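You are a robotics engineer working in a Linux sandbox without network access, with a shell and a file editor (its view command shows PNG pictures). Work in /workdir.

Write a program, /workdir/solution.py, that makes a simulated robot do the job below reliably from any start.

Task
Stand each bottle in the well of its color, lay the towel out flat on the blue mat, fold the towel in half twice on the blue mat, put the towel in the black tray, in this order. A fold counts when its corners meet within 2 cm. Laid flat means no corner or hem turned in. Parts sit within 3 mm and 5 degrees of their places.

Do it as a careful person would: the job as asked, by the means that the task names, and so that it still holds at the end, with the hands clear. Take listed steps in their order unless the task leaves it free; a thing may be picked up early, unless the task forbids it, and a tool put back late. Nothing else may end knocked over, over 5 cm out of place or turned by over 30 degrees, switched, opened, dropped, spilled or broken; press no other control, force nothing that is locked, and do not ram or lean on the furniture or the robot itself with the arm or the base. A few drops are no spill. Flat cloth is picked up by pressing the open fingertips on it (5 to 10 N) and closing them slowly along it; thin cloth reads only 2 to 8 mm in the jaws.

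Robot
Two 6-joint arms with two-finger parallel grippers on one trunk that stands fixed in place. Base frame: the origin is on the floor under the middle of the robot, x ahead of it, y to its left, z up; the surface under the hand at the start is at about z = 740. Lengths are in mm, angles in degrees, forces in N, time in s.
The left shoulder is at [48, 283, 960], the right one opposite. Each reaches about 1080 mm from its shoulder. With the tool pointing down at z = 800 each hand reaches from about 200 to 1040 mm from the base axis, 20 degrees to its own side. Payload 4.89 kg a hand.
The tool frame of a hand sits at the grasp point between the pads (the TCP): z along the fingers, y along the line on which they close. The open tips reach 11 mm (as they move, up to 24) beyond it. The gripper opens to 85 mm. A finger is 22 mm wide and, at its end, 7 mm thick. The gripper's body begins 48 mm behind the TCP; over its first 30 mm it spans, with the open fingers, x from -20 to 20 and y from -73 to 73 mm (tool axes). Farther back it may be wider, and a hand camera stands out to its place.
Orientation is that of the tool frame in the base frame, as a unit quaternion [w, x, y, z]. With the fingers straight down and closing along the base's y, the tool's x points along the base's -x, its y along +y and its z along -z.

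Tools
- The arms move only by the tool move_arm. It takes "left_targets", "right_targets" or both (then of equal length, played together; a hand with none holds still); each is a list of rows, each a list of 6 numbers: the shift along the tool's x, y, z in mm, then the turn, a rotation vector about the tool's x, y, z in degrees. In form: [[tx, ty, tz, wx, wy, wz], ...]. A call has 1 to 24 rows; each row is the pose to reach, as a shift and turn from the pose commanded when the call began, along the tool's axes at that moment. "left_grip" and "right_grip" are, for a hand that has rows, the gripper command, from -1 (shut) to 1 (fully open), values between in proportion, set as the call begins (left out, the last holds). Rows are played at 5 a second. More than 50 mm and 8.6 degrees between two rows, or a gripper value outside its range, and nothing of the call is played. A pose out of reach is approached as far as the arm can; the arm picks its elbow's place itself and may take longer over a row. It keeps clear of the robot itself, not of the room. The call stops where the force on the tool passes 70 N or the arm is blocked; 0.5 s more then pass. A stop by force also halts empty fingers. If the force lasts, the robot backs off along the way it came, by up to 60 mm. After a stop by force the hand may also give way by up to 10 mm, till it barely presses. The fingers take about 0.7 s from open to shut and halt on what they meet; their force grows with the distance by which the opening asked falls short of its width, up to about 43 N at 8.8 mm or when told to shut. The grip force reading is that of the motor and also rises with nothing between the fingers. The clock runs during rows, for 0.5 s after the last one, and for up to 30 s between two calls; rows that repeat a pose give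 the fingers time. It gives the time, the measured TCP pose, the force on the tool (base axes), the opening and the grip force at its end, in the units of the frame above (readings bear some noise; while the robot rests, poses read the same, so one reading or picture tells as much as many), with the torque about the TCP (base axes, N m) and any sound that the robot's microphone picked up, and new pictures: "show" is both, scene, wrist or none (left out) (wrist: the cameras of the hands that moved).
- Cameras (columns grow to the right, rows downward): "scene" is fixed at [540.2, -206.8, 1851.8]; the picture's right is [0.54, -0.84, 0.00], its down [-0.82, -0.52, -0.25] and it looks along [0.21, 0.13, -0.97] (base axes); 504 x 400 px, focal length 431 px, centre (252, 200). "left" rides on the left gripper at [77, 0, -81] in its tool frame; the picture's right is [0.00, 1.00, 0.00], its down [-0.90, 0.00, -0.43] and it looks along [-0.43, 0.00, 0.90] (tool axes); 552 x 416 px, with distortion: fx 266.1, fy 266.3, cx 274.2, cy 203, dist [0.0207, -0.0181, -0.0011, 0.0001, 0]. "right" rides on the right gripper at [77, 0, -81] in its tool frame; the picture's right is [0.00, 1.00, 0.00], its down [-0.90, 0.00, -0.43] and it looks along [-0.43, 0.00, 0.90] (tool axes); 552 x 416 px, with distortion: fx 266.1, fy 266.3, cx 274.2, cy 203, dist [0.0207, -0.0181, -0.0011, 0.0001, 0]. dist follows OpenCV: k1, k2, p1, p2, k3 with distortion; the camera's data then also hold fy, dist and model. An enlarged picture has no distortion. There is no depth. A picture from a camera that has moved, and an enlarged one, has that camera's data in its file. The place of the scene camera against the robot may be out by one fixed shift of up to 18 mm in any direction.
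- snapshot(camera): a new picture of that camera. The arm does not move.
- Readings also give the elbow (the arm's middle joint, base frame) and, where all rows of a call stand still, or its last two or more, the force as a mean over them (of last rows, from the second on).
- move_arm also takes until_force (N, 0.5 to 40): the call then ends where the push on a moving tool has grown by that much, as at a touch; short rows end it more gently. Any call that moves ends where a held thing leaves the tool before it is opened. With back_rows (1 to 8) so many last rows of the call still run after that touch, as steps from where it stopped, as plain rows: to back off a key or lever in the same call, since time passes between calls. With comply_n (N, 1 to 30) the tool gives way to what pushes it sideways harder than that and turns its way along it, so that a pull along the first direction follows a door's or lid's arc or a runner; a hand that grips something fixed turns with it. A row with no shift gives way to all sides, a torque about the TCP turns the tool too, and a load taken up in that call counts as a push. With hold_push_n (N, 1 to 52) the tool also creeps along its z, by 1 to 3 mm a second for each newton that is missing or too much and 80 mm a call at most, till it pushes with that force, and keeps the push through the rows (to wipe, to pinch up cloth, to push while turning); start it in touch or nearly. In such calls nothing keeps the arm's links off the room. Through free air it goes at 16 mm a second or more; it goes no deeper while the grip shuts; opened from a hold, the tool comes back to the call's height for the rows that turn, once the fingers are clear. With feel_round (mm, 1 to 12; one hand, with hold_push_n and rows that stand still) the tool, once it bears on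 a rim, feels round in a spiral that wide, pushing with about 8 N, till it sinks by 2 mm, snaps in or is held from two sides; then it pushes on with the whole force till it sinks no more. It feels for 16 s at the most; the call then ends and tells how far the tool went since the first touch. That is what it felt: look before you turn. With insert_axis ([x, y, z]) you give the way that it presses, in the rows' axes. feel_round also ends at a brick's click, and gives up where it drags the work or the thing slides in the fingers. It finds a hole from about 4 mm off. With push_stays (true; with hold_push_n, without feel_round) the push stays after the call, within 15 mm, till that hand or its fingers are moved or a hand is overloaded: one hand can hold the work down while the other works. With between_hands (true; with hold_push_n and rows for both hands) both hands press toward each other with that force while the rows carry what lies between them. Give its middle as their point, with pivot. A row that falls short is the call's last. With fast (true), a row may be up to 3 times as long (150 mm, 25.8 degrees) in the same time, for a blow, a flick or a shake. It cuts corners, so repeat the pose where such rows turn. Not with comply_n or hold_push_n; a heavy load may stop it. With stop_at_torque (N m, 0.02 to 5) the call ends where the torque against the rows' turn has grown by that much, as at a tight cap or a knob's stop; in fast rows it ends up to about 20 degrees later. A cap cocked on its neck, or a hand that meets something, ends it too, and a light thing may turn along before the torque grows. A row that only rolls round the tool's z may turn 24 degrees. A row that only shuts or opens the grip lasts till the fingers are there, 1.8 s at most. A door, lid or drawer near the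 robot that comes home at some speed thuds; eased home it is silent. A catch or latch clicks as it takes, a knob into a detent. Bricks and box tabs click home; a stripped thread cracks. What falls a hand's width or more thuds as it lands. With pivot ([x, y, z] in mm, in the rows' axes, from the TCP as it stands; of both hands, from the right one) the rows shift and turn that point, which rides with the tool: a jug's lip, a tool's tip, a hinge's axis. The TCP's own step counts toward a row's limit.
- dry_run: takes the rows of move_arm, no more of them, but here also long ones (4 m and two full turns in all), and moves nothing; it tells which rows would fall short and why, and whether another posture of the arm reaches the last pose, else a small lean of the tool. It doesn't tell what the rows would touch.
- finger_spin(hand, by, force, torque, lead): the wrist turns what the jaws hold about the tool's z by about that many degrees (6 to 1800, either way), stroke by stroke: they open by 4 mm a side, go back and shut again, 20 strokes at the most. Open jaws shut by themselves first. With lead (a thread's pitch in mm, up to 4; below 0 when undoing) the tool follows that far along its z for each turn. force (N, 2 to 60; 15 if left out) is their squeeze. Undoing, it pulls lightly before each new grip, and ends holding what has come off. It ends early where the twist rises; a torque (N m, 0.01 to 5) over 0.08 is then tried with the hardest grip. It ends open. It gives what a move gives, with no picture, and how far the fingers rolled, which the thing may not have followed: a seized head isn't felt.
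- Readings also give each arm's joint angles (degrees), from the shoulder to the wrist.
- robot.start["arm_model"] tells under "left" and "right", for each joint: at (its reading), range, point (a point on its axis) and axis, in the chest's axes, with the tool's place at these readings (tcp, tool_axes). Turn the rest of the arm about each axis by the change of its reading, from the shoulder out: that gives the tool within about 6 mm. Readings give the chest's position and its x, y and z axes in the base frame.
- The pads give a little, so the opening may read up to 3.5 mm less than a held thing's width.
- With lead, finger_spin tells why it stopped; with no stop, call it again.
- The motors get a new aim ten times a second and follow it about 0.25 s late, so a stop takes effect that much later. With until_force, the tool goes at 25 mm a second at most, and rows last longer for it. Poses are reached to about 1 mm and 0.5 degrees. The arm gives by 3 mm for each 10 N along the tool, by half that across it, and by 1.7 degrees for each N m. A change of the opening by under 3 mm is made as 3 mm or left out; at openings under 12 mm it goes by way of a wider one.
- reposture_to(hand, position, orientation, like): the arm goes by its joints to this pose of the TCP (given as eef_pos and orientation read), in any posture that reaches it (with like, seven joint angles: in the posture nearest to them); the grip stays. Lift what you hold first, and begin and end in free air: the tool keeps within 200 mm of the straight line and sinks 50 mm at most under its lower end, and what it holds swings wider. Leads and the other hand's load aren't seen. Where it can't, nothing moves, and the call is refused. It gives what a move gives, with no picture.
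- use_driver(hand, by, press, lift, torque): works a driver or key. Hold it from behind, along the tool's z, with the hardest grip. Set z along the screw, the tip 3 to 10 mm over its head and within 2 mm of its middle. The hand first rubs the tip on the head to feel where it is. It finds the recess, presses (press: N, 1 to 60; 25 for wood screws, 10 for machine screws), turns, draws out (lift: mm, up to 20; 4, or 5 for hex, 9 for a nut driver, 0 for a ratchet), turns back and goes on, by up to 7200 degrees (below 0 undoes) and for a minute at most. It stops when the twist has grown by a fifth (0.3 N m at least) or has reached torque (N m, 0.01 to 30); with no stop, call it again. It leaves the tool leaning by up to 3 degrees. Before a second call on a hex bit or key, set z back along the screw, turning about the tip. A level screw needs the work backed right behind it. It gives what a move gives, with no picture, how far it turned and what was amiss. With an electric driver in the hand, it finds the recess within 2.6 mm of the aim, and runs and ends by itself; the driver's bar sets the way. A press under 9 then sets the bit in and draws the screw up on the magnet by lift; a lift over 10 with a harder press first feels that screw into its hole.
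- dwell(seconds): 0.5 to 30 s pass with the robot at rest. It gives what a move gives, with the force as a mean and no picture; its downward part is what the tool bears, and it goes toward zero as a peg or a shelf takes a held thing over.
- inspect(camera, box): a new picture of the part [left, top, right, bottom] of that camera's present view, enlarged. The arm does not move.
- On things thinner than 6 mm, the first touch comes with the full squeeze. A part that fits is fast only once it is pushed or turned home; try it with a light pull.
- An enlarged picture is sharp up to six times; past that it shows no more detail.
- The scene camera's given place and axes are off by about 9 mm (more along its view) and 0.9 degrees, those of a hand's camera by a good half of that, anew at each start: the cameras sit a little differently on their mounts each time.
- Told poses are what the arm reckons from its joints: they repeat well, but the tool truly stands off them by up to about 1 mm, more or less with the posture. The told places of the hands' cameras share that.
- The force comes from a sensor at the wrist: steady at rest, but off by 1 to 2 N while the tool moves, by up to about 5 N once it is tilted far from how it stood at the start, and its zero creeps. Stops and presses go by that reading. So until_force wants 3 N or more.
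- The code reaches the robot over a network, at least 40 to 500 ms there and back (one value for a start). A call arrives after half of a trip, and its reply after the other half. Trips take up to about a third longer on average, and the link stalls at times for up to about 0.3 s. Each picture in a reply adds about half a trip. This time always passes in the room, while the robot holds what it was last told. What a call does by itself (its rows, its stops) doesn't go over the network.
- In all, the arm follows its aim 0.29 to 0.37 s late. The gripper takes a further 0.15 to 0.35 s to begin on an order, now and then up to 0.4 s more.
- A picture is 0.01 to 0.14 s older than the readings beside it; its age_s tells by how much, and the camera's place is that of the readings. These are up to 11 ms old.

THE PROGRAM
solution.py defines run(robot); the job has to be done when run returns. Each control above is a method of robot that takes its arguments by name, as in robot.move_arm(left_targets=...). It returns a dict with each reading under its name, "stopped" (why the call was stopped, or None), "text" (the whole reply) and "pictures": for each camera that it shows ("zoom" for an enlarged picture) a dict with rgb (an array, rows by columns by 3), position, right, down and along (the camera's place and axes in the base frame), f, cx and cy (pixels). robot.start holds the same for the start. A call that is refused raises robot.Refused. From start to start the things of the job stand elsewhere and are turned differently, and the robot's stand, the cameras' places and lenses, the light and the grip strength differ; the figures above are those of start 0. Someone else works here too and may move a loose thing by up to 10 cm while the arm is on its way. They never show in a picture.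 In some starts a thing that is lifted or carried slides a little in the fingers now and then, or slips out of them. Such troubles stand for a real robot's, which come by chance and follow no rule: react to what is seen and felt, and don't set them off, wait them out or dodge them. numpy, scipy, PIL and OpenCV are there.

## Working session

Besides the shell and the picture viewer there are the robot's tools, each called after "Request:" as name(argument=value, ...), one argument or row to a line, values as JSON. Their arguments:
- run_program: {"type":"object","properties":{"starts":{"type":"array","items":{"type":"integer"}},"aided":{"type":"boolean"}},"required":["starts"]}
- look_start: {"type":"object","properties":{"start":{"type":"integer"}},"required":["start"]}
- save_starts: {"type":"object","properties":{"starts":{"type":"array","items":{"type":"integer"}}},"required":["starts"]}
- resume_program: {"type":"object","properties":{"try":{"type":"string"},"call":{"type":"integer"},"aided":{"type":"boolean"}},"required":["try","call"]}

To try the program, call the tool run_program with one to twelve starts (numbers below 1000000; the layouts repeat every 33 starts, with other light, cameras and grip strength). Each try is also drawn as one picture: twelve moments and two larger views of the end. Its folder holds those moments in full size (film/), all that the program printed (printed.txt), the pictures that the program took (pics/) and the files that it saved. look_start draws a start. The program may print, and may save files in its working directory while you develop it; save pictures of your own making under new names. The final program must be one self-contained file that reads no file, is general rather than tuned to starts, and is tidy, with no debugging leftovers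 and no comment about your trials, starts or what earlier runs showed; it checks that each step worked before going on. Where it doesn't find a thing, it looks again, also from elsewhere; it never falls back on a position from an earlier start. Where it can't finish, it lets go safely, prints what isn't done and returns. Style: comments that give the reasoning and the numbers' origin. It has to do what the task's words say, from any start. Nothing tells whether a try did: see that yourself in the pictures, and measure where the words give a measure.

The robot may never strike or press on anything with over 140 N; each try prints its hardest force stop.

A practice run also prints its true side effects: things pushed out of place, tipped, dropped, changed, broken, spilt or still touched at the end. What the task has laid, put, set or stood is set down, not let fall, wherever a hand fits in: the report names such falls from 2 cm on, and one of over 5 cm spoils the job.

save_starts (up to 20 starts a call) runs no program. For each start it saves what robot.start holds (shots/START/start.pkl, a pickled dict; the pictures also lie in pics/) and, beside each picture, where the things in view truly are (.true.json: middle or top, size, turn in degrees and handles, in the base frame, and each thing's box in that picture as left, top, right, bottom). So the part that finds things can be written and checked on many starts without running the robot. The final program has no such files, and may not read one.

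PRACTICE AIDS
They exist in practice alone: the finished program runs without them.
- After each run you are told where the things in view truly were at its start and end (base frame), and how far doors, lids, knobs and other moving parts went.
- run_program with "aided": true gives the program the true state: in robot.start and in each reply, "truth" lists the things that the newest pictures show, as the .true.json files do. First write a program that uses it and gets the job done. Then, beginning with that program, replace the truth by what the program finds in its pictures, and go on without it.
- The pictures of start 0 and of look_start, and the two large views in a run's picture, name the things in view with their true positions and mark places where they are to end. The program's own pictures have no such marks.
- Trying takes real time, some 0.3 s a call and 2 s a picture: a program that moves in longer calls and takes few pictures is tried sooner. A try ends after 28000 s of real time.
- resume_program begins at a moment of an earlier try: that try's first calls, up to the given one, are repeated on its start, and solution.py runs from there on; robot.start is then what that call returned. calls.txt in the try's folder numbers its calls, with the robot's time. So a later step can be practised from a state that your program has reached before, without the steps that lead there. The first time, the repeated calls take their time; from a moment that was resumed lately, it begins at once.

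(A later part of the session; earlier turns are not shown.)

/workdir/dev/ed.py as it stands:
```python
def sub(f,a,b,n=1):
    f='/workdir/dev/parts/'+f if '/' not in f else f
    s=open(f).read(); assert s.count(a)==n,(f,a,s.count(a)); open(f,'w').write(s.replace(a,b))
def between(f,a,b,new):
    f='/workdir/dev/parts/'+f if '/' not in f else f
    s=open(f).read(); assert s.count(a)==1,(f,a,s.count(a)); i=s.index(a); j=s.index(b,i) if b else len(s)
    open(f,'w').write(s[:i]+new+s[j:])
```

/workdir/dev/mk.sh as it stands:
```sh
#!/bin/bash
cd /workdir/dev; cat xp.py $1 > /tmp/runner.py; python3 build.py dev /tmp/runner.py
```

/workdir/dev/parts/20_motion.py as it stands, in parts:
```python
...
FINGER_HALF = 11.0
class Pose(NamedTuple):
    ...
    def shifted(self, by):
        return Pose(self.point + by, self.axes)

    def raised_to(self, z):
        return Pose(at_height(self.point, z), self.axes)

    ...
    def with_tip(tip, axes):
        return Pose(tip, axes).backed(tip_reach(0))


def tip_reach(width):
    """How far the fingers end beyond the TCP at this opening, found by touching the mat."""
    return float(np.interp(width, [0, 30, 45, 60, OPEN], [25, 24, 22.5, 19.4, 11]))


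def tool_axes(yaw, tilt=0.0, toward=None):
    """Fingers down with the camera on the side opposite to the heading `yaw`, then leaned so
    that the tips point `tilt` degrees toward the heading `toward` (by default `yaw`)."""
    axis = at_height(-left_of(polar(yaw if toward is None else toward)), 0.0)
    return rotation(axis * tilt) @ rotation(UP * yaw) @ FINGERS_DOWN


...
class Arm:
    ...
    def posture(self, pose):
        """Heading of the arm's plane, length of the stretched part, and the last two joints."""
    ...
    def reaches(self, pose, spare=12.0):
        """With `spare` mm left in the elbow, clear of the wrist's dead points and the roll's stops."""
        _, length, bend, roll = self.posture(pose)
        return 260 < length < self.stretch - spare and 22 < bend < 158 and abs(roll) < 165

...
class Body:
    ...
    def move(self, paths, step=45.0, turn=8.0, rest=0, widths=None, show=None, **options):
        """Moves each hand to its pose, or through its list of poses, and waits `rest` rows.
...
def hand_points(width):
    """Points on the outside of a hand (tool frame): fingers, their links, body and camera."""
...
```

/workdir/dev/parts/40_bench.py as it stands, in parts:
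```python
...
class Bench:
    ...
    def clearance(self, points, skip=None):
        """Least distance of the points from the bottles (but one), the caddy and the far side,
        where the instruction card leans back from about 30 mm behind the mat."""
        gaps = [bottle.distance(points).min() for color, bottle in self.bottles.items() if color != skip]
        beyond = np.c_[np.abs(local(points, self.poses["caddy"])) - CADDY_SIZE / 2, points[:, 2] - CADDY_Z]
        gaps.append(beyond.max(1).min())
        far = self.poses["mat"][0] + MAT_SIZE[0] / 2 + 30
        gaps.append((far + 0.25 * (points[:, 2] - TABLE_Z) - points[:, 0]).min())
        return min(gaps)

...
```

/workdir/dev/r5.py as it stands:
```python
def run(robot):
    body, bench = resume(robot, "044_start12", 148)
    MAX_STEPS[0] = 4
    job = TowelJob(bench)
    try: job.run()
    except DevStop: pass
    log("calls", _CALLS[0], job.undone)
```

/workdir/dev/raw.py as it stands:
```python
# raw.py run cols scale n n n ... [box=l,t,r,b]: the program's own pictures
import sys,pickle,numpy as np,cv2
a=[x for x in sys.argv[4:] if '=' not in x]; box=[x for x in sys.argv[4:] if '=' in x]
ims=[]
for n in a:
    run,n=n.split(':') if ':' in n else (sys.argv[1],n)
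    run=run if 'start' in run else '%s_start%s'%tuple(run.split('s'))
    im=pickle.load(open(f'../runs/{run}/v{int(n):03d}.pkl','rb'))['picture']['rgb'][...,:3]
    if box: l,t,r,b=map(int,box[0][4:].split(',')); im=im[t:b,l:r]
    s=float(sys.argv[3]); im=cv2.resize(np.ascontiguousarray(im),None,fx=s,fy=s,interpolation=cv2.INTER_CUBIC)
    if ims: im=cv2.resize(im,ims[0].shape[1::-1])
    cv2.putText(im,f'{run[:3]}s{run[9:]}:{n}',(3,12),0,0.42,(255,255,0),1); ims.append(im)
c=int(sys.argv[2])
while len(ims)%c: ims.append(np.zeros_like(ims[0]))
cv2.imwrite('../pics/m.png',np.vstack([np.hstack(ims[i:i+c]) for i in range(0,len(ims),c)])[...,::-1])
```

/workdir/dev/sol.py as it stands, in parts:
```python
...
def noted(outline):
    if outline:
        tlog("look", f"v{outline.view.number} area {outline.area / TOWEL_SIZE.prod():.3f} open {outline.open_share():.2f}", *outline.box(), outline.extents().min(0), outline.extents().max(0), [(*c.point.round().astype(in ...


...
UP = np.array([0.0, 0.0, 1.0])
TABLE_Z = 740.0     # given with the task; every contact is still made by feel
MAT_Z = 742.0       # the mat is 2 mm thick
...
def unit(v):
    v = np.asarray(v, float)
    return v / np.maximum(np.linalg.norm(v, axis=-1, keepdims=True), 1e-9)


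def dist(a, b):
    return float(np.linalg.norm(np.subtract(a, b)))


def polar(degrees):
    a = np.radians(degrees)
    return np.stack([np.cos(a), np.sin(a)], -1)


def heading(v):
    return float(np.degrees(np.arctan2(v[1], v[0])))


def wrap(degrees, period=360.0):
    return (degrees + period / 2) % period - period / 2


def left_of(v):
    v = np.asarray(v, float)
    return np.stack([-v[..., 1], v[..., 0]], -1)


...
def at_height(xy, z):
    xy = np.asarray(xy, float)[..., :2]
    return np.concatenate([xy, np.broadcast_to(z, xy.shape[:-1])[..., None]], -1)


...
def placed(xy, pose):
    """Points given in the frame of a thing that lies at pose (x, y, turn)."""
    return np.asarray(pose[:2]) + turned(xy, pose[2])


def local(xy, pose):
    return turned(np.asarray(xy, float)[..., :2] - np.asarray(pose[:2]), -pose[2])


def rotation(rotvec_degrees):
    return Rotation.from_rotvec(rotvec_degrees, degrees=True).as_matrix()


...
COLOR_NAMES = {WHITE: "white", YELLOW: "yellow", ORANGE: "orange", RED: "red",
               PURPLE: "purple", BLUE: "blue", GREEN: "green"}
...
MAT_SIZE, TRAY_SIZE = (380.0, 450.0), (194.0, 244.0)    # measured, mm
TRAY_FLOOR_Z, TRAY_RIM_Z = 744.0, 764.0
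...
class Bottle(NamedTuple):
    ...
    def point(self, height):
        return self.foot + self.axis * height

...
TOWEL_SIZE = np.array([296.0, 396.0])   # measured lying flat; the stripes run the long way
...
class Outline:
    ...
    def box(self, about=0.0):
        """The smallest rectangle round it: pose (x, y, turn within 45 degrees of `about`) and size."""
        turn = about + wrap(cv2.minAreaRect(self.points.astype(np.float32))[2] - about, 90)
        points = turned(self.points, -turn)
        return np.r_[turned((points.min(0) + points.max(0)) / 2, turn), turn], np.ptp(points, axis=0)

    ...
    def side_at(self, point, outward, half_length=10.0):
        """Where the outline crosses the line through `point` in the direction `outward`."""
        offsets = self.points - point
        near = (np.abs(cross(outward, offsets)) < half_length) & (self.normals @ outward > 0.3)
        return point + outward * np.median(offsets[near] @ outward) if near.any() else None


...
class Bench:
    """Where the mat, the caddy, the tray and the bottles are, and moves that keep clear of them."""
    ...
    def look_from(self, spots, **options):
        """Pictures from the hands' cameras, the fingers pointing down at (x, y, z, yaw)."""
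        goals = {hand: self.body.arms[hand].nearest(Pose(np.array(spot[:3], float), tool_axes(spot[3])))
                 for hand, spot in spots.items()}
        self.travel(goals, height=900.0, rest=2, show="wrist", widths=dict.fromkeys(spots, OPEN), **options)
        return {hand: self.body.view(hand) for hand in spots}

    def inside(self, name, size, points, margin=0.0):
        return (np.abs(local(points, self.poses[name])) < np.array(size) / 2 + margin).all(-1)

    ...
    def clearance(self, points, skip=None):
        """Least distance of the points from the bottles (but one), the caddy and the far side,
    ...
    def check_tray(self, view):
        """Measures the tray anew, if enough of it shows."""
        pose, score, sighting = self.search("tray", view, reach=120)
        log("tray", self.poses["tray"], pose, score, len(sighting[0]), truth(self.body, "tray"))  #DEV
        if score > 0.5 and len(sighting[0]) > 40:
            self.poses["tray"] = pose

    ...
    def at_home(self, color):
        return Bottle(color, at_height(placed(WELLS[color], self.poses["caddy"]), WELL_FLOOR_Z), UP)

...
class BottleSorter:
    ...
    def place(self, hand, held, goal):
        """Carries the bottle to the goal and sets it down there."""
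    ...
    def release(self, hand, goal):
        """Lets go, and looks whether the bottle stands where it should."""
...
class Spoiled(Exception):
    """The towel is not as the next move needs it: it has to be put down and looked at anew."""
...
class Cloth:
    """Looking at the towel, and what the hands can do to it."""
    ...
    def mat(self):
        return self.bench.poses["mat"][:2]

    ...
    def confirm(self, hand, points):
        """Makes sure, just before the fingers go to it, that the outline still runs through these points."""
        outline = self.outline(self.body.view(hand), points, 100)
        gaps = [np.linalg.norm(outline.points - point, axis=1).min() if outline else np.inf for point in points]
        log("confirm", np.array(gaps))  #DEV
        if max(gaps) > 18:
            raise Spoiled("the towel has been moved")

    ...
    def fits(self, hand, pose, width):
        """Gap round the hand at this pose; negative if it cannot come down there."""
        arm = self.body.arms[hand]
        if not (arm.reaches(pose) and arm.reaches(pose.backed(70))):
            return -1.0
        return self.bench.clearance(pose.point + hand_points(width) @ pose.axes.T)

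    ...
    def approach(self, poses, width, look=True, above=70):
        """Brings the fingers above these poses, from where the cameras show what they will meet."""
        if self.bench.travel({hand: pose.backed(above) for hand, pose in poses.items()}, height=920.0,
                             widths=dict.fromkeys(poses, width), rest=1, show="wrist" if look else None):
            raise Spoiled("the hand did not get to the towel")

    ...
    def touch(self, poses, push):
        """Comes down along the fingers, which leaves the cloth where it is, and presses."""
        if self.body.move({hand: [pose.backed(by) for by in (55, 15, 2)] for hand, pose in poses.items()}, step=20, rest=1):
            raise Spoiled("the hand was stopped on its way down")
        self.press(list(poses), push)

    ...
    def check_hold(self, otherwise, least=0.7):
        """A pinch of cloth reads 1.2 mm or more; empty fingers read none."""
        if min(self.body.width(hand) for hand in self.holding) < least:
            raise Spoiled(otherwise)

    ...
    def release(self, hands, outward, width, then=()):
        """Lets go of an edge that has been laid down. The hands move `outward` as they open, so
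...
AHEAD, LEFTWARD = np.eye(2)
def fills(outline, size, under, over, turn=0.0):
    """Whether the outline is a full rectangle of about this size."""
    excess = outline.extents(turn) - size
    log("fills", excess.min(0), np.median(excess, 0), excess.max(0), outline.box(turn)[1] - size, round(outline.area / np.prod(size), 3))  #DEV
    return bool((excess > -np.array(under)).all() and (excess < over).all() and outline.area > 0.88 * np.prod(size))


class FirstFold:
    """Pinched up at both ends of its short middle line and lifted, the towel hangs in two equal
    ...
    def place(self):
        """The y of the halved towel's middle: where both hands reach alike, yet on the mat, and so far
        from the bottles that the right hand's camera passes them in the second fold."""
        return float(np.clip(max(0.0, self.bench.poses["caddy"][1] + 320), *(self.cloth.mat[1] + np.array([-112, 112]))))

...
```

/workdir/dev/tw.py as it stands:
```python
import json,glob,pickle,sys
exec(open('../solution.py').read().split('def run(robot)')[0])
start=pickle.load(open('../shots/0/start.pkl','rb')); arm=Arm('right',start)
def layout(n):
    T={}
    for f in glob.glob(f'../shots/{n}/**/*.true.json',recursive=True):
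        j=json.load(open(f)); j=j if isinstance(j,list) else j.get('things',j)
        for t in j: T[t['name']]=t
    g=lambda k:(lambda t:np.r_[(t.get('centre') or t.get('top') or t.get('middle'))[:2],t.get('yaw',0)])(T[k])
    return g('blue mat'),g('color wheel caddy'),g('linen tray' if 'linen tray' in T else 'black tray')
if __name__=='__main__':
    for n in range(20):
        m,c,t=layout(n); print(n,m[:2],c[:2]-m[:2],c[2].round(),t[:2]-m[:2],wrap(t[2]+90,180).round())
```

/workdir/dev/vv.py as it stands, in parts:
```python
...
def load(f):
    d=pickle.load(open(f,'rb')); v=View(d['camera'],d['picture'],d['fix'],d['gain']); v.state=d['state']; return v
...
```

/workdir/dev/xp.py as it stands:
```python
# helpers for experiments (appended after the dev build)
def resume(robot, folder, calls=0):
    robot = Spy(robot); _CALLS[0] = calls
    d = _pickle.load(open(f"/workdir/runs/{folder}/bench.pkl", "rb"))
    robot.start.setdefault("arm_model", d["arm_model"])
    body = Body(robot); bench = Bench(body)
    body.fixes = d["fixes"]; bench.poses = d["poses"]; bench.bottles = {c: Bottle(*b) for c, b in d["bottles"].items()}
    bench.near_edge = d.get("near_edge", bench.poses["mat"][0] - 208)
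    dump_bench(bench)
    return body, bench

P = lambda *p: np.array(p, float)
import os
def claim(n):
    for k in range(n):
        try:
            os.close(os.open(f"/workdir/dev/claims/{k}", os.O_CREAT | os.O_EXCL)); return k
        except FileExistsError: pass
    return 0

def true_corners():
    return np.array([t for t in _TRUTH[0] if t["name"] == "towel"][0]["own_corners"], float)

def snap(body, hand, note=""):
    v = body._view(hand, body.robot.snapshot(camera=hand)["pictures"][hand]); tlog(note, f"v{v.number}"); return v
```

```bash
cd /workdir/dev; cat > parts/85_tray.py <<'E'
# ---------------------------------------------------------------- step 4: into the tray

class Packer:
    """Hung from one hand, the folded towel would droop and its layers slide apart, and the left hand
    does not reach the tray. So it is towed like a sledge, by its second fold, which holds all four
    layers. A towed sheet swings about a point behind the grip, as a trailer does about its axle;
    the ways are planned for that point: (x, y, heading)."""

    DEPTH = 18.0                # of the grip
    SLOPE, PUSH = 10.0, 5.0     # the outer finger bears on the mat while the inner one rests on four layers
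    TURNED = -200.0             # then it heads for the tray with the corner where both folds meet

    def __init__(self, cloth):
        self.cloth, self.bench, self.body = cloth, cloth.bench, cloth.body

    def grip_pose(self, edge, inward, width):
        """The fingers astride the fold at this point, leaned along it as far as reach wants."""
        for lean in range(0, 40, 2):
            axes = rotation(at_height(inward, 0.0) * -lean) @ tool_axes(heading(inward) + 90, self.SLOPE, heading(inward))
            height = MAT_Z + 1 + (width / 2 + 7) * abs(axes[2, 1]) + FINGER_HALF * abs(axes[2, 0])
            pose = Pose(at_height(edge + (self.DEPTH - width / 2) * inward, height) - tip_reach(width) * axes[:, 2], axes)
            if self.cloth.fits("right", pose, width) > 5:
                log("lean", lean)  #DEV
                return pose
        raise Spoiled("the folded towel is out of reach")

    def grip(self, outline, turn, inset):
        """Gathers up the second fold, `inset` from the first. The hand follows its closing fingers so
        that the inner one stays put: if that moved, it would drag the top layer along.
        Returns the heading from the towel's middle to the grip."""
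        pose, _ = outline.box(turn)
        inward, width = polar(pose[2]), self.DEPTH + 8
        first_fold = outline.side_at(pose[:2] - 40 * inward, left_of(inward), 20)
        edge = outline.side_at(first_fold - inset * left_of(inward), -inward, 12)
        grip = self.grip_pose(edge, inward, width)
        self.cloth.approach({"right": grip}, width)
        self.cloth.confirm("right", [edge - 60 * left_of(inward), first_fold])
        self.cloth.touch({"right": grip}, self.PUSH)
        self.cloth.holding.add("right")
        start = self.body.pose("right")
        for opening in np.linspace(width, 0, 4)[1:]:
            aim = start.shifted(at_height(inward * (width - max(opening, 4)) / 2, 0.0)).raised_to(self.body.pose("right").point[2])
            self.body.move({"right": aim}, rest=1, widths={"right": opening}, hold_push_n=self.PUSH)
        peek(self.body, f"scooped w{self.body.width('right')}")  #DEV
        self.cloth.check_hold("the fingers did not get the fold")
        return pose[2] + heading(local(self.body.pose("right").tip[:2], pose)) % 360

    def tow(self, direction, way, trail, heights):
        """Leads the axle, `trail` behind the grip and now heading in `direction`, through these poses.
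        `heights` are those of the fingertips over the table. The hand leans only as reach wants it."""
        arm, path = self.body.arms["right"], []
        for (*axle, new), z in zip(way, heights):
            tip = at_height(axle + trail * polar(new), TABLE_Z + z)
            axes = rotation((new - direction) * UP) @ self.body.pose("right").axes
            outward = at_height(-left_of(unit((tip - arm.base)[:2])), 0.0)
            poses = (Pose.with_tip(tip, rotation(outward * lean) @ axes) for lean in range(0, 50, 2))
            pose = next((pose for pose in poses if arm.reaches(pose)), None)
            if pose is None or self.bench.clearance(pose.point + hand_points(5) @ pose.axes.T) < 3:
                raise Spoiled("there is no room to tow the towel")
            path.append(pose)
        self.cloth.carry({"right": path}, step=13, rest=1)

    def in_tray(self, across, along):
        """A point of the tray: `across` away from the robot, `along` toward the mat."""
        x, y, turn = self.bench.poses["tray"]
        return placed(np.array([across, along]), np.array([x, y, wrap(turn, 180)]))

    def loop(self, direction, trail, radius, x, until, z):
        """Tows the towel straight on and then clockwise round a centre at this x, till it heads `until`."""
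        centre = self.body.pose("right").tip[:2] - trail * polar(direction) - radius * left_of(polar(direction))
        centre += max((x - centre[0]) / polar(direction)[0], 0.0) * polar(direction)
        way = [np.r_[centre + radius * left_of(polar(angle)), angle] for angle in np.linspace(direction, until, 17)]
        self.tow(direction, way, trail, [z] * len(way))
        peek(self.body, "turned")  #DEV

    def turn_round(self, outline):
        """Only with the second fold on the far side can the towel swing into the tray. Held by a corner,
        its inner side would roll under in this half turn; held by the middle, it stays flat."""
        self.loop(self.grip(outline, 0.0, TOWEL_SIZE[1] / 4), 120.0, 60.0, self.bench.near_edge + 185, self.TURNED + 180, 10)
        self.cloth.release(["right"], polar(self.TURNED + 180), self.DEPTH + 8)

    def is_turned(self, outline):
        return fills(outline, TOWEL_SIZE / 2, (16, 20), (18, 16), self.TURNED) and abs(outline.box(self.TURNED)[0][2] - self.TURNED) < 25

    # Towed by a corner, the towel is 236 mm broad. With its axle here its far side ends up just
    # inside the rim, and its near side passes the caddy.
    AXLE, LAST_GRIP = (-30.0, 68.0), (50.0, -86.0)

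    def tow_in(self, outline):
        self.run_in(wrap(self.grip(outline, self.TURNED, 20.0)))

    def run_in(self, direction):
        """From the corner where both folds meet, the towel's own middle, all layers are pulled alike, and
        the swept-back sides ride up over the rim. A last swing about the axle lays it square."""
        trail = dist(np.array(self.AXLE), self.LAST_GRIP)      # longer than before, as the front is off the ground
        start = self.body.pose("right").tip[:2] - trail * polar(direction)
        self.bench.check_tray(self.body.view("scene"))
        axle = self.in_tray(*self.AXLE)
        last, length = heading(self.in_tray(*self.LAST_GRIP) - axle), dist(start, axle)
        # A Bezier curve that comes in along y, from the side away from the caddy.
        t = np.linspace(0, 1, 13)[1:, None]
        knots = start, start + 0.3 * length * polar(direction), axle + 0.45 * length * LEFTWARD, axle
        points = sum(w * t ** k * (1 - t) ** (3 - k) * knot for k, (w, knot) in enumerate(zip((1, 3, 3, 1), knots)))
        tangents = sum(w * t ** k * (1 - t) ** (2 - k) * step for k, (w, step) in enumerate(zip((1, 2, 1), np.diff(knots, axis=0))))
        way = [np.r_[point, heading(tangent)] for point, tangent in zip(points, tangents)]
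        log("direction", direction, np.array(way)[:, 2], last, start, axle)  #DEV
        low = self.body.pose("right").tip[2] - TABLE_Z
        heights = list(np.interp(np.linalg.norm(points - axle, axis=1), [0, 110, 250, 330], [45, 62, 62, max(low, 10)]))
        way += [np.r_[axle, angle] for angle in np.linspace(-90, last, 7)[1:]]
        self.tow(direction, way, trail, heights + [45, 45, 45, 41, 31, 18])
        snap(self.body, "right", "in the tray")  #DEV
        self.cloth.release(["right"], self.in_tray(1, 0) - self.in_tray(0, 0), self.DEPTH + 8)

    def single(self, outline):
        self.loop(self.grip(outline, 0.0, 20.0), 140.0, 60.0, self.cloth.mat[0], -82.0, 35)
        self.run_in(-82.0)

    def is_done(self):
        """It lies within the rim and is about as large as before: no layer has slid out or flapped open."""
        tray = self.bench.poses["tray"]
        view = self.bench.look_from({"right": (tray[0] + 10, tray[1], 960, 0)})["right"]
        outline = self.cloth.outline(view, tray[:2], 220, z=TRAY_FLOOR_Z + 10)
        noted(outline)  #DEV
        log("inside", outline and [round(self.bench.inside("tray", TRAY_SIZE, outline.points, m).mean(), 2) for m in (0, 8, 16)])  #DEV
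        return bool(outline and 0.19 < outline.area / TOWEL_SIZE.prod() < 0.28
                    and self.bench.inside("tray", TRAY_SIZE, outline.points, 8).mean() > 0.9)
E
cat > tw3.py <<'E'
from tw import *
import sys
LOGFILE=None
_log=log
def log(*a): print(*a,end=' ')
def peek(*a): pass
def snap(*a): pass
# dry check of the reach in all stages with a fake body
class FB(Body):
    def __init__(s): s.arms={'right':arm}; s.p=None
    def pose(s,h): return s.p
    def view(s,c): return None
for n in range(20):
    m,c,t=layout(n); tt=wrap(t[2]+90,180)
    body=FB(); bench=Bench(body); bench.poses=dict(mat=np.r_[m[:2],0],caddy=c,tray=np.r_[t[:2],tt]); bench.near_edge=m[0]-232
    bench.check_tray=lambda v:None
    bench.bottles={k:bench.at_home(k) for k in COLOR_NAMES}
    cloth=Cloth(bench); p=Packer(cloth); y0=FirstFold(cloth).place()
    def carry(paths,**k):
        P_=paths['right']; body.p=P_[-1]
        print('[lean %.0f roll %.0f..%.0f]'%(max(np.degrees(np.arccos(-q.axes[2,2])) for q in P_),min(arm.posture(q)[3] for q in P_),max(arm.posture(q)[3] for q in P_)),end=' ')
    cloth.carry=carry; cloth.release=lambda *a:None
    def grip(pose,turn,inset):
        inward=polar(pose[2]); edge=placed(np.array([-74,99-inset]),pose)
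        g=p.grip_pose(edge,inward,26); body.p=g.shifted(at_height(inward*11,0))
        return pose[2]+heading(local(body.p.tip[:2],pose))%360
    p.grip=grip
    print(n,end=' ')
    try:
        pose=np.array([m[0]-28,y0,0.])
        if sys.argv[1]=='A': p.single(pose)
        else:
            p.turn_round(pose)
            pose=np.r_[body.p.tip[:2]+56*polar(p.TURNED),p.TURNED]; print(pose,end=' ')
            p.tow_in(pose)
    except Spoiled as e: print('SPOILED',e,end='')
    print()
E
./mk.sh r5.py; python3 tw3.py A | cut -c1-200 | head -20;  python3 tw3.py B | sed 's/direction.*\] \(-[0-9]*\)\.[0-9]* \[.*\] \[/\1 [/' | cut -c1-220
```

```text
0 [lean 36 roll -56..130] [lean 8 roll 92..129] 
0 [lean 20 roll -64..130] [ 848.7   94.5 -200. ] [lean 19 roll 87..121] Traceback (most recent call last):
  File "/workdir/dev/tw3.py", line 31, in <module>
    if sys.argv[1]=='A': p.single(pose)
                         ~~~~~~~~^^^^^^
  File "<string>", line 2187, in single
  File "<string>", line 2182, in run_in
NameError: name 'snap' is not defined
Traceback (most recent call last):
  File "/workdir/dev/tw3.py", line 35, in <module>
    p.tow_in(pose)
    ~~~~~~~~^^^^^^
  File "<string>", line 2161, in tow_in
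  File "<string>", line 2182, in run_in
NameError: name 'snap' is not defined
```

```bash
cd /workdir/dev; python3 - <<'E'
s=open('tw3.py').read()
s=s.replace("def snap(*a): pass","import tw; tw.snap=lambda *a:None; tw.log=lambda *a: print(*a,end=' ') if a[0]=='lean' else None")
open('tw3.py','w').write(s)
E
python3 tw3.py A | cut -c1-200 | head -20;  python3 tw3.py B | cut -c1-220
```

```text
0 lean 0 [lean 36 roll -56..130] [lean 8 roll 92..129] 
1 lean 0 [lean 36 roll -56..130] SPOILED there is no room to tow the towel
2 lean 0 [lean 36 roll -56..130] [lean 8 roll 86..130] 
3 lean 0 [lean 36 roll -56..130] [lean 9 roll 90..126] 
4 lean 0 [lean 36 roll -56..130] SPOILED there is no room to tow the towel
5 lean 0 [lean 36 roll -56..130] [lean 8 roll 88..127] 
6 lean 0 [lean 36 roll -56..130] [lean 8 roll 80..129] 
7 lean 0 SPOILED there is no room to tow the towel
8 lean 0 [lean 38 roll -55..130] SPOILED there is no room to tow the towel
9 lean 0 [lean 36 roll -56..130] [lean 8 roll 85..128] 
10 lean 0 [lean 36 roll -56..130] [lean 9 roll 82..127] 
11 lean 0 [lean 36 roll -56..130] [lean 8 roll 80..129] 
12 lean 0 [lean 36 roll -56..130] [lean 8 roll 90..128] 
13 lean 0 [lean 36 roll -56..130] [lean 8 roll 90..126] 
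14 lean 0 [lean 36 roll -56..130] [lean 8 roll 79..129] 
15 lean 0 [lean 36 roll -56..130] [lean 8 roll 84..127] 
16 lean 0 SPOILED there is no room to tow the towel
17 lean 0 [lean 36 roll -56..130] SPOILED there is no room to tow the towel
18 lean 0 SPOILED there is no room to tow the towel
19 lean 0 [lean 40 roll -55..131] [lean 8 roll 88..129] 
0 lean 0 [lean 20 roll -64..130] [ 848.7   94.5 -200. ] lean 16 [lean 19 roll 87..121] 
1 lean 0 [lean 20 roll -64..130] [ 848.7   94.5 -200. ] lean 16 [lean 19 roll 76..119] 
2 lean 0 [lean 20 roll -64..130] [ 848.7   94.5 -200. ] lean 16 [lean 19 roll 80..121] 
3 lean 0 [lean 20 roll -64..130] [ 848.7   94.5 -200. ] lean 16 [lean 19 roll 85..118] 
4 lean 0 [lean 20 roll -64..130] [ 848.7   94.5 -200. ] lean 16 SPOILED there is no room to tow the towel
5 lean 0 [lean 20 roll -64..130] [ 848.7   94.5 -200. ] lean 16 [lean 19 roll 82..119] 
6 lean 0 [lean 20 roll -64..130] [ 848.7   94.5 -200. ] lean 16 [lean 19 roll 74..121] 
7 lean 0 [lean 26 roll -60..132] [ 848.7  140.5 -200. ] lean 22 [lean 24 roll 67..123] 
8 lean 0 [lean 20 roll -63..130] [ 848.7  101.5 -200. ] lean 18 SPOILED there is no room to tow the towel
9 lean 0 [lean 20 roll -64..130] [ 848.7   94.5 -200. ] lean 16 [lean 19 roll 79..120] 
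10 lean 0 [lean 20 roll -64..130] [ 848.7   94.5 -200. ] lean 16 [lean 19 roll 76..119] 
11 lean 0 [lean 20 roll -64..130] [ 848.7   94.5 -200. ] lean 16 [lean 19 roll 74..121] 
12 lean 0 [lean 20 roll -64..130] [ 848.7   94.5 -200. ] lean 16 [lean 19 roll 84..120] 
13 lean 0 [lean 20 roll -64..130] [ 848.7   94.5 -200. ] lean 16 [lean 19 roll 84..118] 
14 lean 0 [lean 20 roll -64..130] [ 848.7   94.5 -200. ] lean 16 [lean 19 roll 73..121] 
15 lean 0 [lean 18 roll -64..129] [ 848.7   91.5 -200. ] lean 16 [lean 19 roll 78..120] 
16 lean 0 [lean 29 roll -66..129] [ 898.7   91.5 -200. ] lean 32 [lean 33 roll 60..119] 
17 lean 0 [lean 20 roll -64..130] [ 848.7   94.5 -200. ] lean 16 SPOILED there is no room to tow the towel
18 lean 0 [lean 27 roll -60..132] [ 848.7  146.5 -200. ] lean 22 [lean 24 roll 89..121] 
19 lean 0 [lean 21 roll -63..130] [ 848.7  107.5 -200. ] lean 18 [lean 21 roll 82..120] 
```

View /workdir/start0/pics/000_scene.png

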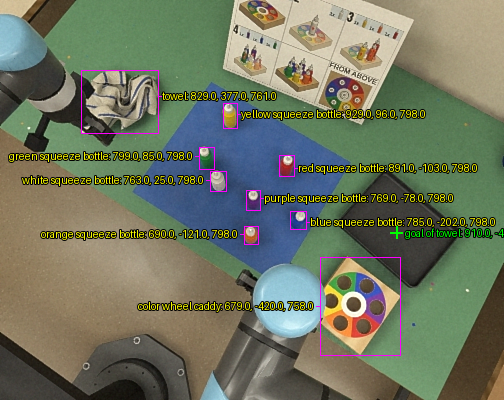

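```bash
cd /workdir/dev; python3 tw.py; ls /workdir/runs/076_start12 | head -30
```

```text
0 [815. -15.] [-136. -405.] 174.0 [  95. -414.] -11.0
1 [815. -15.] [ -92. -353.] 89.0 [ 129. -370.] 3.0
2 [815. -15.] [-125. -351.] 178.0 [  88. -407.] -4.0
3 [815. -15.] [-105. -374.] -174.0 [ 141. -402.] -8.0
4 [815. -15.] [-122. -421.] 88.0 [ 139. -388.] 5.0
5 [815. -15.] [-120. -393.] -2.0 [ 123. -380.] -4.0
6 [815. -15.] [-125. -390.] 20.0 [ 112. -393.] 4.0
7 [815.  35.] [-117. -309.] 5.0 [ 113. -409.] 10.0
8 [815.  35.] [-124. -348.] 72.0 [ 129. -368.] 2.0
9 [815. -15.] [ -94. -376.] -92.0 [ 117. -375.] 0.0
10 [815. -15.] [-118. -364.] -12.0 [ 129. -376.] 3.0
11 [815. -15.] [-113. -346.] 177.0 [ 110. -404.] 3.0
12 [815. -15.] [-122. -349.] 13.0 [ 110. -383.] -6.0
13 [815. -15.] [-100. -349.] -87.0 [ 134. -382.] -6.0
14 [815. -65.] [-126. -409.] -166.0 [ 105. -369.] 3.0
15 [ 815. -115.] [-126. -376.] -17.0 [ 114. -401.] -8.0
16 [ 865. -115.] [-136. -327.] -90.0 [  74. -413.] 0.0
17 [815. -15.] [-120. -377.] -23.0 [ 135. -382.] 1.0
18 [815.  85.] [-133. -353.] -85.0 [ 122. -379.] -7.0
19 [815.  85.] [-110. -392.] -74.0 [ 116. -395.] 1.0
bench.pkl
calls.txt
film
film.png
log.txt
pics
printed.txt
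solution.py
v001.pkl
v002.pkl
v003.pkl
v004.pkl
v005.pkl
v006.pkl
v007.pkl
v008.pkl
v009.pkl
v010.pkl
v011.pkl
```

```bash
cd /workdir/dev; python3 - <<'E'
from ed import *
sub('parts/40_bench.py','''        """Least distance of the points from the bottles (but one), the caddy and the far side,
        where the instruction card leans back from about 30 mm behind the mat."""''','''        """Least distance of the points from the bottles (but one), the caddy and the instruction card,
        which leans back from about 30 mm behind the mat and ends short of the mat's right side."""''')
sub('parts/40_bench.py','''        far = self.poses["mat"][0] + MAT_SIZE[0] / 2 + 30
        gaps.append((far + 0.25 * (points[:, 2] - TABLE_Z) - points[:, 0]).min())''','''        far, right = self.poses["mat"][:2] + [MAT_SIZE[0] / 2 + 30, -MAT_SIZE[1] / 2]
        gaps.append(np.maximum(far + 0.25 * (points[:, 2] - TABLE_Z) - points[:, 0], right - points[:, 1]).min())''')
E
./mk.sh r5.py; python3 tw3.py B | grep -c SPOIL; python3 - <<'E'
import json,glob
for n in range(20):
    for f in glob.glob(f'/workdir/shots/{n}/**/*scene*.true.json',recursive=True):
        j=json.load(open(f)); j=j if isinstance(j,list) else j.get('things',j)
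        if n==0: print([t['name'] for t in j])
E
```

```text
0
['color wheel caddy', 'white squeeze bottle', 'red squeeze bottle', 'orange squeeze bottle', 'yellow squeeze bottle', 'green squeeze bottle', 'blue squeeze bottle', 'purple squeeze bottle', 'towel', 'blue mat', 'linen tray']
```

Request:
resume_program(
  try="044_start12",
  call=148,
  aided=true,
)

```text
start 12: the program ran to its end; ended at 648 s after 111 calls; force stops 0; side effects: none; picture: runs/077_start12/film.png
truly, at the start (base frame, mm): color wheel caddy middle [693.0, -364.0, 758.0], turned 13.0 degrees; white squeeze bottle middle [786.0, 2.0, 798.0], turned 166.0 degrees; red squeeze bottle middle [925.0, 39.0, 798.0], turned 22.0 degrees; orange squeeze bottle middle [830.0, -162.0, 798.0], turned 179.0 degrees; yellow squeeze bottle middle [913.0, -148.0, 798.0], turned 59.0 degrees; green squeeze bottle middle [679.0, 35.0, 798.0], turned 78.0 degrees; blue squeeze bottle middle [773.0, -81.0, 798.0], turned 124.0 degrees; purple squeeze bottle middle [910.0, -52.0, 798.0], turned -178.0 degrees; towel middle [826.0, 359.0, 760.0], its own corners [[809.0, 337.0, 753.0], [912.0, 256.0, 758.0], [873.0, 362.0, 758.0], [728.0, 466.0, 741.0]], 27% lying open; blue mat top [815.0, -15.0, 742.0], turned -90.0 degrees; linen tray top [925.0, -398.0, 744.0], turned -96.0 degrees; black tray middle [925.0, -398.0, 752.0], turned -96.0 degrees
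truly, at the end (base frame, mm): color wheel caddy middle [693.0, -364.0, 758.0], turned 13.0 degrees; white squeeze bottle middle [693.0, -365.0, 804.0], turned 166.0 degrees; red squeeze bottle middle [709.0, -312.0, 804.0], turned 92.0 degrees; orange squeeze bottle middle [747.0, -351.0, 804.0], turned -161.0 degrees; yellow squeeze bottle middle [731.0, -405.0, 804.0], turned 59.0 degrees; green squeeze bottle middle [678.0, -416.0, 804.0], turned 62.0 degrees; blue squeeze bottle middle [640.0, -377.0, 804.0], turned 134.0 degrees; purple squeeze bottle middle [656.0, -324.0, 804.0], turned 147.0 degrees; towel middle [662.0, -10.0, 732.0], its own corners [[793.0, -213.0, 743.0], [563.0, -193.0, 666.0], [580.0, 187.0, 670.0], [798.0, 177.0, 743.0]], 78% lying open; blue mat top [815.0, -15.0, 742.0], turned -90.0 degrees; linen tray top [925.0, -398.0, 744.0], turned -96.0 degrees
```

```bash
cd /workdir/dev; cat tl.sh; ./tl.sh 077_start12 260
```

```text
#!/bin/bash
# short log of a run (default: the last)
cd /workdir/runs; r=${1:-$(ls -d [0-9]*_start* | tail -1)}
grep -vE '^  (\[#|view)' $r/log.txt | sed -e 's/np.float64//g; s/array//g; s/, /,/g' | cut -c1-${2:-260}
T #150 look [[646,-194,747],[942,-200,743],[945,191,752],[651,197,749]] 1.0 752.0 d01 296 d23 294 d03 391 d12 391 max 492 v2 area 0.999 open 1.00 [794.    0.1  -0.5] [305.3 397.4] [295.7 394. ] [299.1 397.1] [(941,-198,1.0),(949,194,1.0),(650,198,1.0),(644,-19
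== step fold the towel in half #150
tilt 14
hem middle left [646.8   1.4] [([684.1,199.4]),([ 679.6,-196.4])] [([644.3, 71.4]),([641.7,-68.6])]
hem middle right [944.9  -2.1] [([ 907.6,-198.9]),([912.2,200.1])] [([939.5,-72. ]),([939.8, 68. ])]
tilt 14
T #158 pinched [[647,-179,746],[942,-178,743],[941,179,747],[644,176,748]] 0.92 761.0 d01 295 d23 297 d03 355 d12 357 max 463
swing {'left': [0,0,0,-12,-12,-12],'right': [0,0,0,-12,-12,-10]}
T #160 hanging [[570,-158,771],[861,-179,773],[867,-141,776],[572,-150,774]] 0.07 968.0 d01 292 d23 295 d03 9 d12 39 max 298
T #162 down [[571,-100,745],[868,-95,744],[867,-85,743],[570,-86,740]] 0.49 770.0 d01 297 d23 297 d03 15 d12 10 max 298
T #164 opened [[571,-99,745],[868,-95,744],[867,-85,743],[570,-86,740]] 0.51 759.0 d01 297 d23 297 d03 14 d12 10 max 298
T #169 look [[571,-99,745],[868,-95,744],[867,-85,743],[570,-86,740]] 0.51 759.0 d01 297 d23 297 d03 14 d12 10 max 298 v6 area 0.467 open 1.00 [726.7  -0.9   1.2] [279.1 200.3] [277.1 196.2] [278.3 199.2] [(868,-94,1.0),(865,94,0.7),(587,95,0.1),(590,-102,0.1)
fills [ 3.1 -1.8] [4.1 0.2] [4.3 1.2] [5.1 2.3] 1.008
== step fold it a second time #169
ys {'left': (77.5),'right': (-84.49999997053544)} far {'left': (863.9487510429365),'right': (866.694807203565)} skew 4.831497632928148
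confirm [12.3  6.2]
confirm [0.2 1. ]
T #174 gripped [[569,-96,746],[864,-95,744],[867,-85,743],[571,-86,746]] 0.52 758.0 d01 295 d23 296 d03 10 d12 10 max 298
T #177 down [[852,-90,763],[867,-95,748],[867,-85,743],[852,-81,763]] 0.25 766.0 d01 22 d23 25 d03 9 d12 11 max 25
T #179 opened [[868,-89,746],[868,-94,745],[867,-85,743],[866,-79,753]] 0.26 771.0 d01 5 d23 12 d03 12 d12 9 max 17
T #183 look [[868,-89,746],[868,-94,745],[867,-85,743],[866,-79,753]] 0.26 771.0 d01 5 d23 12 d03 12 d12 9 max 17 v10 area 0.254 open 1.00 [796.4   5.5   0.4] [152.7 203.2] [148.  199.8] [151.1 202. ] [(870,-92,0.8),(872,107,0.8),(719,106,0.1),(723,-96,0.1)]
fills [0.  1.8] [1. 3.] [3.1 4. ] [4.7 5.2] 1.017
== step turn it toward the tray #183
lean 0
confirm [0.6 3.8]
T #190 scooped w8.1 [[867,-89,746],[867,-94,745],[866,-85,743],[865,-79,753]] 0.23 779.0 d01 5 d23 12 d03 12 d12 9 max 17
T #194 turned [[859,244,745],[863,249,742],[858,241,741],[858,230,753]] 0.2 805.0 d01 7 d23 16 d03 16 d12 9 max 23
T #196 opened [[860,244,744],[864,249,742],[860,241,741],[858,230,753]] 0.22 793.0 d01 7 d23 16 d03 17 d12 9 max 23
T #200 look [[860,245,744],[864,249,741],[860,241,741],[858,227,753]] 0.25 772.0 d01 6 d23 19 d03 20 d12 9 max 26 v13 area 0.235 open 1.00 [867.6 126.8 -34.4] [149.6 195.9] [129.6 189.6] [149.3 195.4] [(861,16,0.7),(985,167,0.1),(861,249,0.3),(753,86,0.1)]
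fills [-18.4  -8.4] [-0.1 -5.2] [ 1.3 -2.6] [ 1.6 -2.1] 0.942
== step open #200
near look left [860.9  15.7] 0.6666666666666667 -> (([860.2, 17.4]),92,0.67)
T #213 look [[764,221,748],[764,162,747],[770,164,751],[812,271,741]] 0.23 792.0 d01 59 d23 115 d03 70 d12 7 max 119 v16 area 0.223 open 0.91 [787.6 288.2 -22.6] [147.5 250.7] [76.2 87.8] [146.6 237.6] [(764,159,1.0),(860,264,0.1),(824,410,0.5),(762,419,0.3),(
drawn 247 1.0
near look left [763.7 158.5] 1.0 -> (([766.8,156.5]),94,0.94)
T #228 look [[738,-18,744],[841,42,743],[772,421,766],[831,148,743]] 0.33 779.0 d01 119 d23 280 d03 190 d12 386 max 441 v19 area 0.304 open 0.97 [786.5 197.   -2.6] [130.8 439.6] [ 34.5 148.4] [122.3 437.6] [(845,41,1.0),(787,416,0.0),(716,35,0.0),(740,-25,0.2
drawn 432 0.22
near look right [740.1 -25.5] 0.2192048008717777 -> (([740.5,-18.7]),75,0.35)
span 458.8636664230186 stopped in row 15 (left hand): the force on the tool changed by as much as was asked; the commanded pose now lies on the row's line,as far along as the tool got
expected 342.0
T #240 look [[649,-167,767],[798,-38,743],[665,322,761],[855,147,743]] 0.51 781.0 d01 199 d23 259 d03 376 d12 384 max 489 v22 area 0.547 open 0.68 [732.1  12.2  -8.1] [222. 580.] [60.9 91.3] [206.8 539.9] [(669,-267,0.0),(732,-234,0.1),(726,-123,0.0),(709,-105
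choices [((1.83),'right',([802.2,-37.5])),((0.89),'left',([863.7,133.5]))]
near look right [802.2 -37.5] 0.9837150610535722 -> (([800.8,-36.4]),95,0.98)
span 366.01267422400497 stopped in row 8 (left hand): the force on the tool changed by as much as was asked; the commanded pose now lies on the row's line,as far along as the tool got
expected 368.0
T #259 look [[793,-213,743],[563,-193,666],[580,187,670],[798,177,743]] 0.78 749.0 d01 243 d23 230 d03 390 d12 380 max 459 v25 area 0.708 open 1.00 [694.5 -15.5   0. ] [216. 398.] [208. 383.] [216. 396.] [(796,-215,1.0),(800,179,1.0),(587,183,1.0),(587,-200,1.
== step draw #259
calls 259 ['lay the towel flat','fold the towel in half','fold it a second time','turn it toward the tray','put it in the tray']
```

```bash
cd /workdir/dev; python3 raw.py 077s12 2 1 10 13; grep -A14 "turn it toward" ../runs/077_start12/log.txt | cut -c1-200
```

```text
== step turn it toward the tray #183
lean 0
  [#184 468.0s/264] R[710.7   5.2 839.3] e[ 1.5 -0.6  0.1] F[ 0.3 -0.2  0.8] w25.5 {'right_grip': -0.39} 
  view 11 right
confirm [0.6 3.8]
  [#185 470.1s/269] R[721.    6.4 772.4] e[0.  0.5 0.2] F[ 0.3 -0.3  0.2] w25.5  
  [#186 471.6s/275] R[722.2   6.7 768.6] e[ 1.2  0.3 -3.8] F[-0.3 -0.8  4.1] w25.5 T[  8.1 -15.3  -0.3] lev-10.17 {'hold_push_n': 5.0} 
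  [#187 472.9s/280] R[727.3   6.3 769.7] e[ 0.8 -0.4  1.1] F[ 0.8 -0.2  4.3] w16.1 T[  9.1 -12.3  -0.8] lev-10.25 {'hold_push_n': 5.0, 'right_grip': -0.59} 
  [#188 475.0s/290] R[729.7   7.2 771.5] e[-1.2  0.4  1.8] F[-1.5 -0.1  8.2] w12.4 T[ -6.  -24.9  -2.7] lev-9.93 {'hold_push_n': 5.0, 'right_grip': -0.8} 
  [#189 476.9s/299] R[733.7   6.3 774.8] e[ 0.5 -0.5  3.3] F[-1.1 -2.5 10.5] w8.1 T[  1.1 -21.    1.8] lev-10.17 {'hold_push_n': 5.0, 'right_grip': -1.0} 
T #190 scooped w8.1 [[867, -89, 746], [867, -94, 745], [866, -85, 743], [865, -79, 753]] 0.23 779.0 d01 5 d23 12 d03 12 d12 9 max 17
  [#191 482.6s/330] R[662.4 155.6 772.2] e[-234.1   80.6   -1.7] F[-3.5 -5.3  7.9] w3.9  
  [#192 488.2s/366] R[861.6 148.5 772.7] e[-34.9  73.5  -1.2] F[-3.7  4.4  8.8] w3.9  
  [#193 490.9s/380] R[895.8  78.4 773.9] e[-0.7  3.4  0. ] F[1.6 6.3 9.9] w3.9  
T #194 turned [[859, 244, 745], [863, 249, 742], [858, 241, 741], [858, 230, 753]] 0.2 805.0 d01 7 d23 16 d03 16 d12 9 max 23
--
calls 259 ['lay the towel flat', 'fold the towel in half', 'fold it a second time', 'turn it toward the tray', 'put it in the tray']
```

View /workdir/pics/m.png

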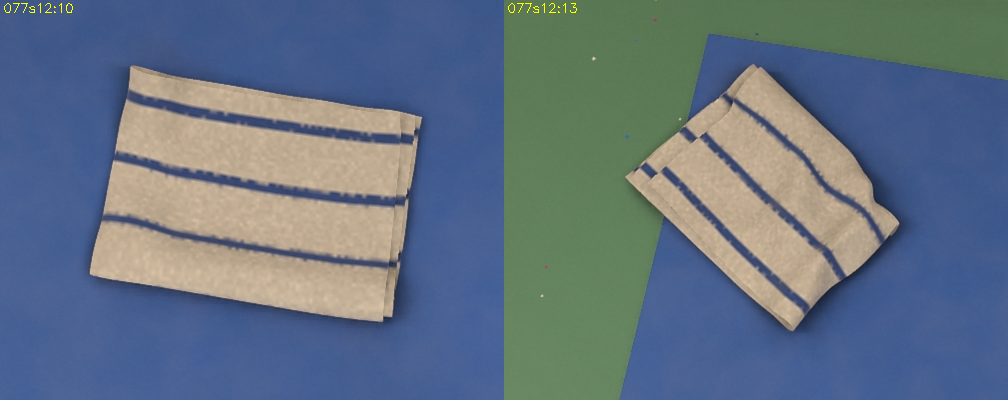

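```bash
cd /workdir/runs; for r in 074 076; do echo $r; grep -E "^  \[#|^T |^width" ${r}_start12/log.txt | cut -c1-190 | sed -n 4,18p; done; cd ../dev; grep -n "def tow" -A16 ../runs/074_start12/solution.py | head -30
```

```text
074
  [#188 471.5s/21] R[723.1  -0.5 769.7] e[ 0.   0.1 -2.5] F[ 0.  -0.9  3.3] w25.5 T[  3.1 -16.4  -1.2] lev-9.93 {'hold_push_n': 5.0} 
  [#189 473.1s/29] R[724.   -0.2 768.8] e[ 0.9  0.3 -0.9] F[ 0.1 -0.7  4.3] w26.0 T[  2.1 -13.5  -1.6] lev-10.09 {'hold_push_n': 5.0} 
  [#190 474.2s/34] R[728.6  -0.1 769.9] e[0.3 0.1 1.1] F[-0.1 -0.7  3.3] w17.9 T[  1.1 -13.7  -2.6] lev-10.25 {'hold_push_n': 5.0, 'right_grip': -0.59} 
  [#191 476.1s/42] R[733.   -0.9 769.2] e[ 0.3 -0.7 -0.7] F[1.9 0.2 2.9] w8.7 T[12.  -5.4 -2.1] lev-10.01 {'hold_push_n': 5.0, 'right_grip': -0.8} 
  [#192 477.9s/49] R[734.2  -0.5 768.5] e[-0.8 -0.3 -0.7] F[-2.2 -1.4  5.5] w5.3 T[  3.1 -12.3  -0.8] lev-10.09 {'hold_push_n': 5.0, 'right_grip': -1.0} 
width 5.3
T #193 scooped [[869, -98, 746], [871, -98, 745], [868, -91, 743], [865, -95, 752]] 0.24 787.0 d01 2 d23 10 d03 8 d12 8 max 10 v3
  [#194 483.7s/78] R[703.4 162.3 772.8] e[-77.5 -27.1  -1.8] F[-0.6 -0.7 -0.2] w5.3  
  [#195 486.4s/92] R[781.4 189.  772.4] e[ 0.5 -0.4 -2.2] F[-1.8 -1.6  1.6] w5.3  
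T #196 half [[650, 95, 746], [650, 93, 745], [657, 92, 743], [655, 98, 752]] 0.23 792.0 d01 2 d23 11 d03 8 d12 7 max 11 v4
  [#197 492.1s/131] R[935.2  14.4 773.4] e[ 0.7  3.4 -0.4] F[0.2 0.4 0.4] w4.8  
  [#198 493.3s/144] R[935.   11.4 774.2] e[0.5 0.4 0.4] F[0.4 0.1 0.3] w4.8  
T #199 turned [[919, 180, 746], [918, 181, 745], [914, 175, 743], [919, 172, 752]] 0.23 792.0 d01 2 d23 11 d03 10 d12 7 max 11 v5
  [#201 494.9s/159] R[939.1   8.9 777.3] e[-0.3 -0.2  0.1] F[-0.4 -0.3 -0.4] w26.0 {'right_grip': -0.39} 
T #202 opened [[918, 180, 746], [918, 181, 745], [914, 174, 743], [918, 172, 752]] 0.26 766.0 d01 1 d23 10 d03 10 d12 8 max 11
076
  [#188 471.9s/19] R[726.8  78.8 770. ] e[ 0.8  0.2 -2.8] F[-0.1 -0.7  1.7] w25.5 T[ 9.  -8.2 -0.6] lev-9.93 {'hold_push_n': 5.0} 
  [#189 473.4s/27] R[727.3  78.9 768.6] e[ 0.5  0.1 -1.4] F[ 0.4 -1.4  3.5] w26.0 T[  3.  -13.3  -0.7] lev-9.93 {'hold_push_n': 5.0} 
  [#190 475.0s/34] R[727.3  78.9 768.6] e[0. 0. 0.] F[-0.1 -1.6  4.7] w26.0 T[  2.  -16.5  -1.2] lev-9.93 {'hold_push_n': 5.0} 
  [#191 476.2s/41] R[731.7  78.4 768.1] e[ 0.1 -0.5 -0.5] F[ 0.3 -0.9  4.3] w17.2 T[  3.  -12.6   3.2] lev-10.01 {'hold_push_n': 5.0, 'right_grip': -0.59} 
  [#192 478.0s/49] R[735.4  78.9 767.9] e[-0.6  0.  -0.2] F[-0.6 -0.7  3.4] w8.7 T[ 3.  -7.2 -0.8] lev-10.01 {'hold_push_n': 5.0, 'right_grip': -0.8} 
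  [#193 479.9s/58] R[738.6  79.  767.6] e[ 0.3  0.1 -0.3] F[-2.2 -1.3  5.2] w5.3 T[-0.  -2.4  3.5] lev-9.77 {'hold_push_n': 5.0, 'right_grip': -1.0} 
width 5.3
T #194 scooped [[870, -99, 746], [872, -99, 745], [869, -91, 743], [866, -95, 752]] 0.24 772.0 d01 2 d23 10 d03 8 d12 9 max 10 v3
  [#195 485.6s/97] R[803.7 228.5 796.7] e[-109.2   53.     2.2] F[-0.5 -1.7 -0.1] w5.3  
  [#196 488.9s/125] R[913.1 175.9 793.3] e[ 0.2  0.4 -1.2] F[ 0.  -1.1  0.3] w5.3  
T #197 half [[725, 119, 746], [725, 117, 745], [732, 117, 743], [730, 121, 752]] 0.23 794.0 d01 2 d23 10 d03 8 d12 7 max 10 v4
  [#198 494.8s/188] R[887.3 -56.6 799.3] e[ 1.3  1.8 -0.4] F[ 0.8  4.3 -1.2] w4.8  
  [#199 495.9s/202] R[884.9 -58.4 799.5] e[-1.1  0.  -0.2] F[ 0.4  0.4 -0.4] w4.8  
T #200 turned [[898, 154, 746], [896, 155, 745], [894, 148, 743], [902, 146, 752]] 0.16 794.0 d01 2 d23 12 d03 11 d12 8 max 13 v5
  [#202 501.8s/255] R[ 907.2 -320.6  826.8] e[0.5 3.6 0.2] F[ 0.9  0.  -0.7] w4.8  
2132:    def tow(self, way, settle=()):
2133-        """Leads the trailing point through these poses; the last ones `settle` down by so much."""
2134-        arm, path = self.body.arms["right"], []
2135-        for (*axle, direction), down in zip(way, [0] * (len(way) - len(settle)) + list(settle)):
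2136-            xy = axle + self.TRAIL * polar(direction)
2137-            tip, axes = at_height(xy, self.height(xy) - down), rotation((direction - self.held[0]) * UP) @ self.held[1]
2138-            outward = at_height(-left_of(unit((tip - arm.base)[:2])), 0.0)
2139-            poses = (Pose.with_tip(tip, rotation(outward * lean) @ axes) for lean in range(0, 50, 2))
2140-            pose = next((pose for pose in poses if arm.reaches(pose)), None)
2141-            if pose is None or self.bench.clearance(pose.point + hand_points(5) @ pose.axes.T) < 3:
2142-                raise Spoiled("there is no room to tow the towel")
2143-            path.append(pose)
2144-        self.cloth.carry({"right": path}, step=13, rest=1)
2145-
2146-    def run(self, outline):
2147-        pose, _ = outline.box()
2148-        inward = polar(pose[2])
```

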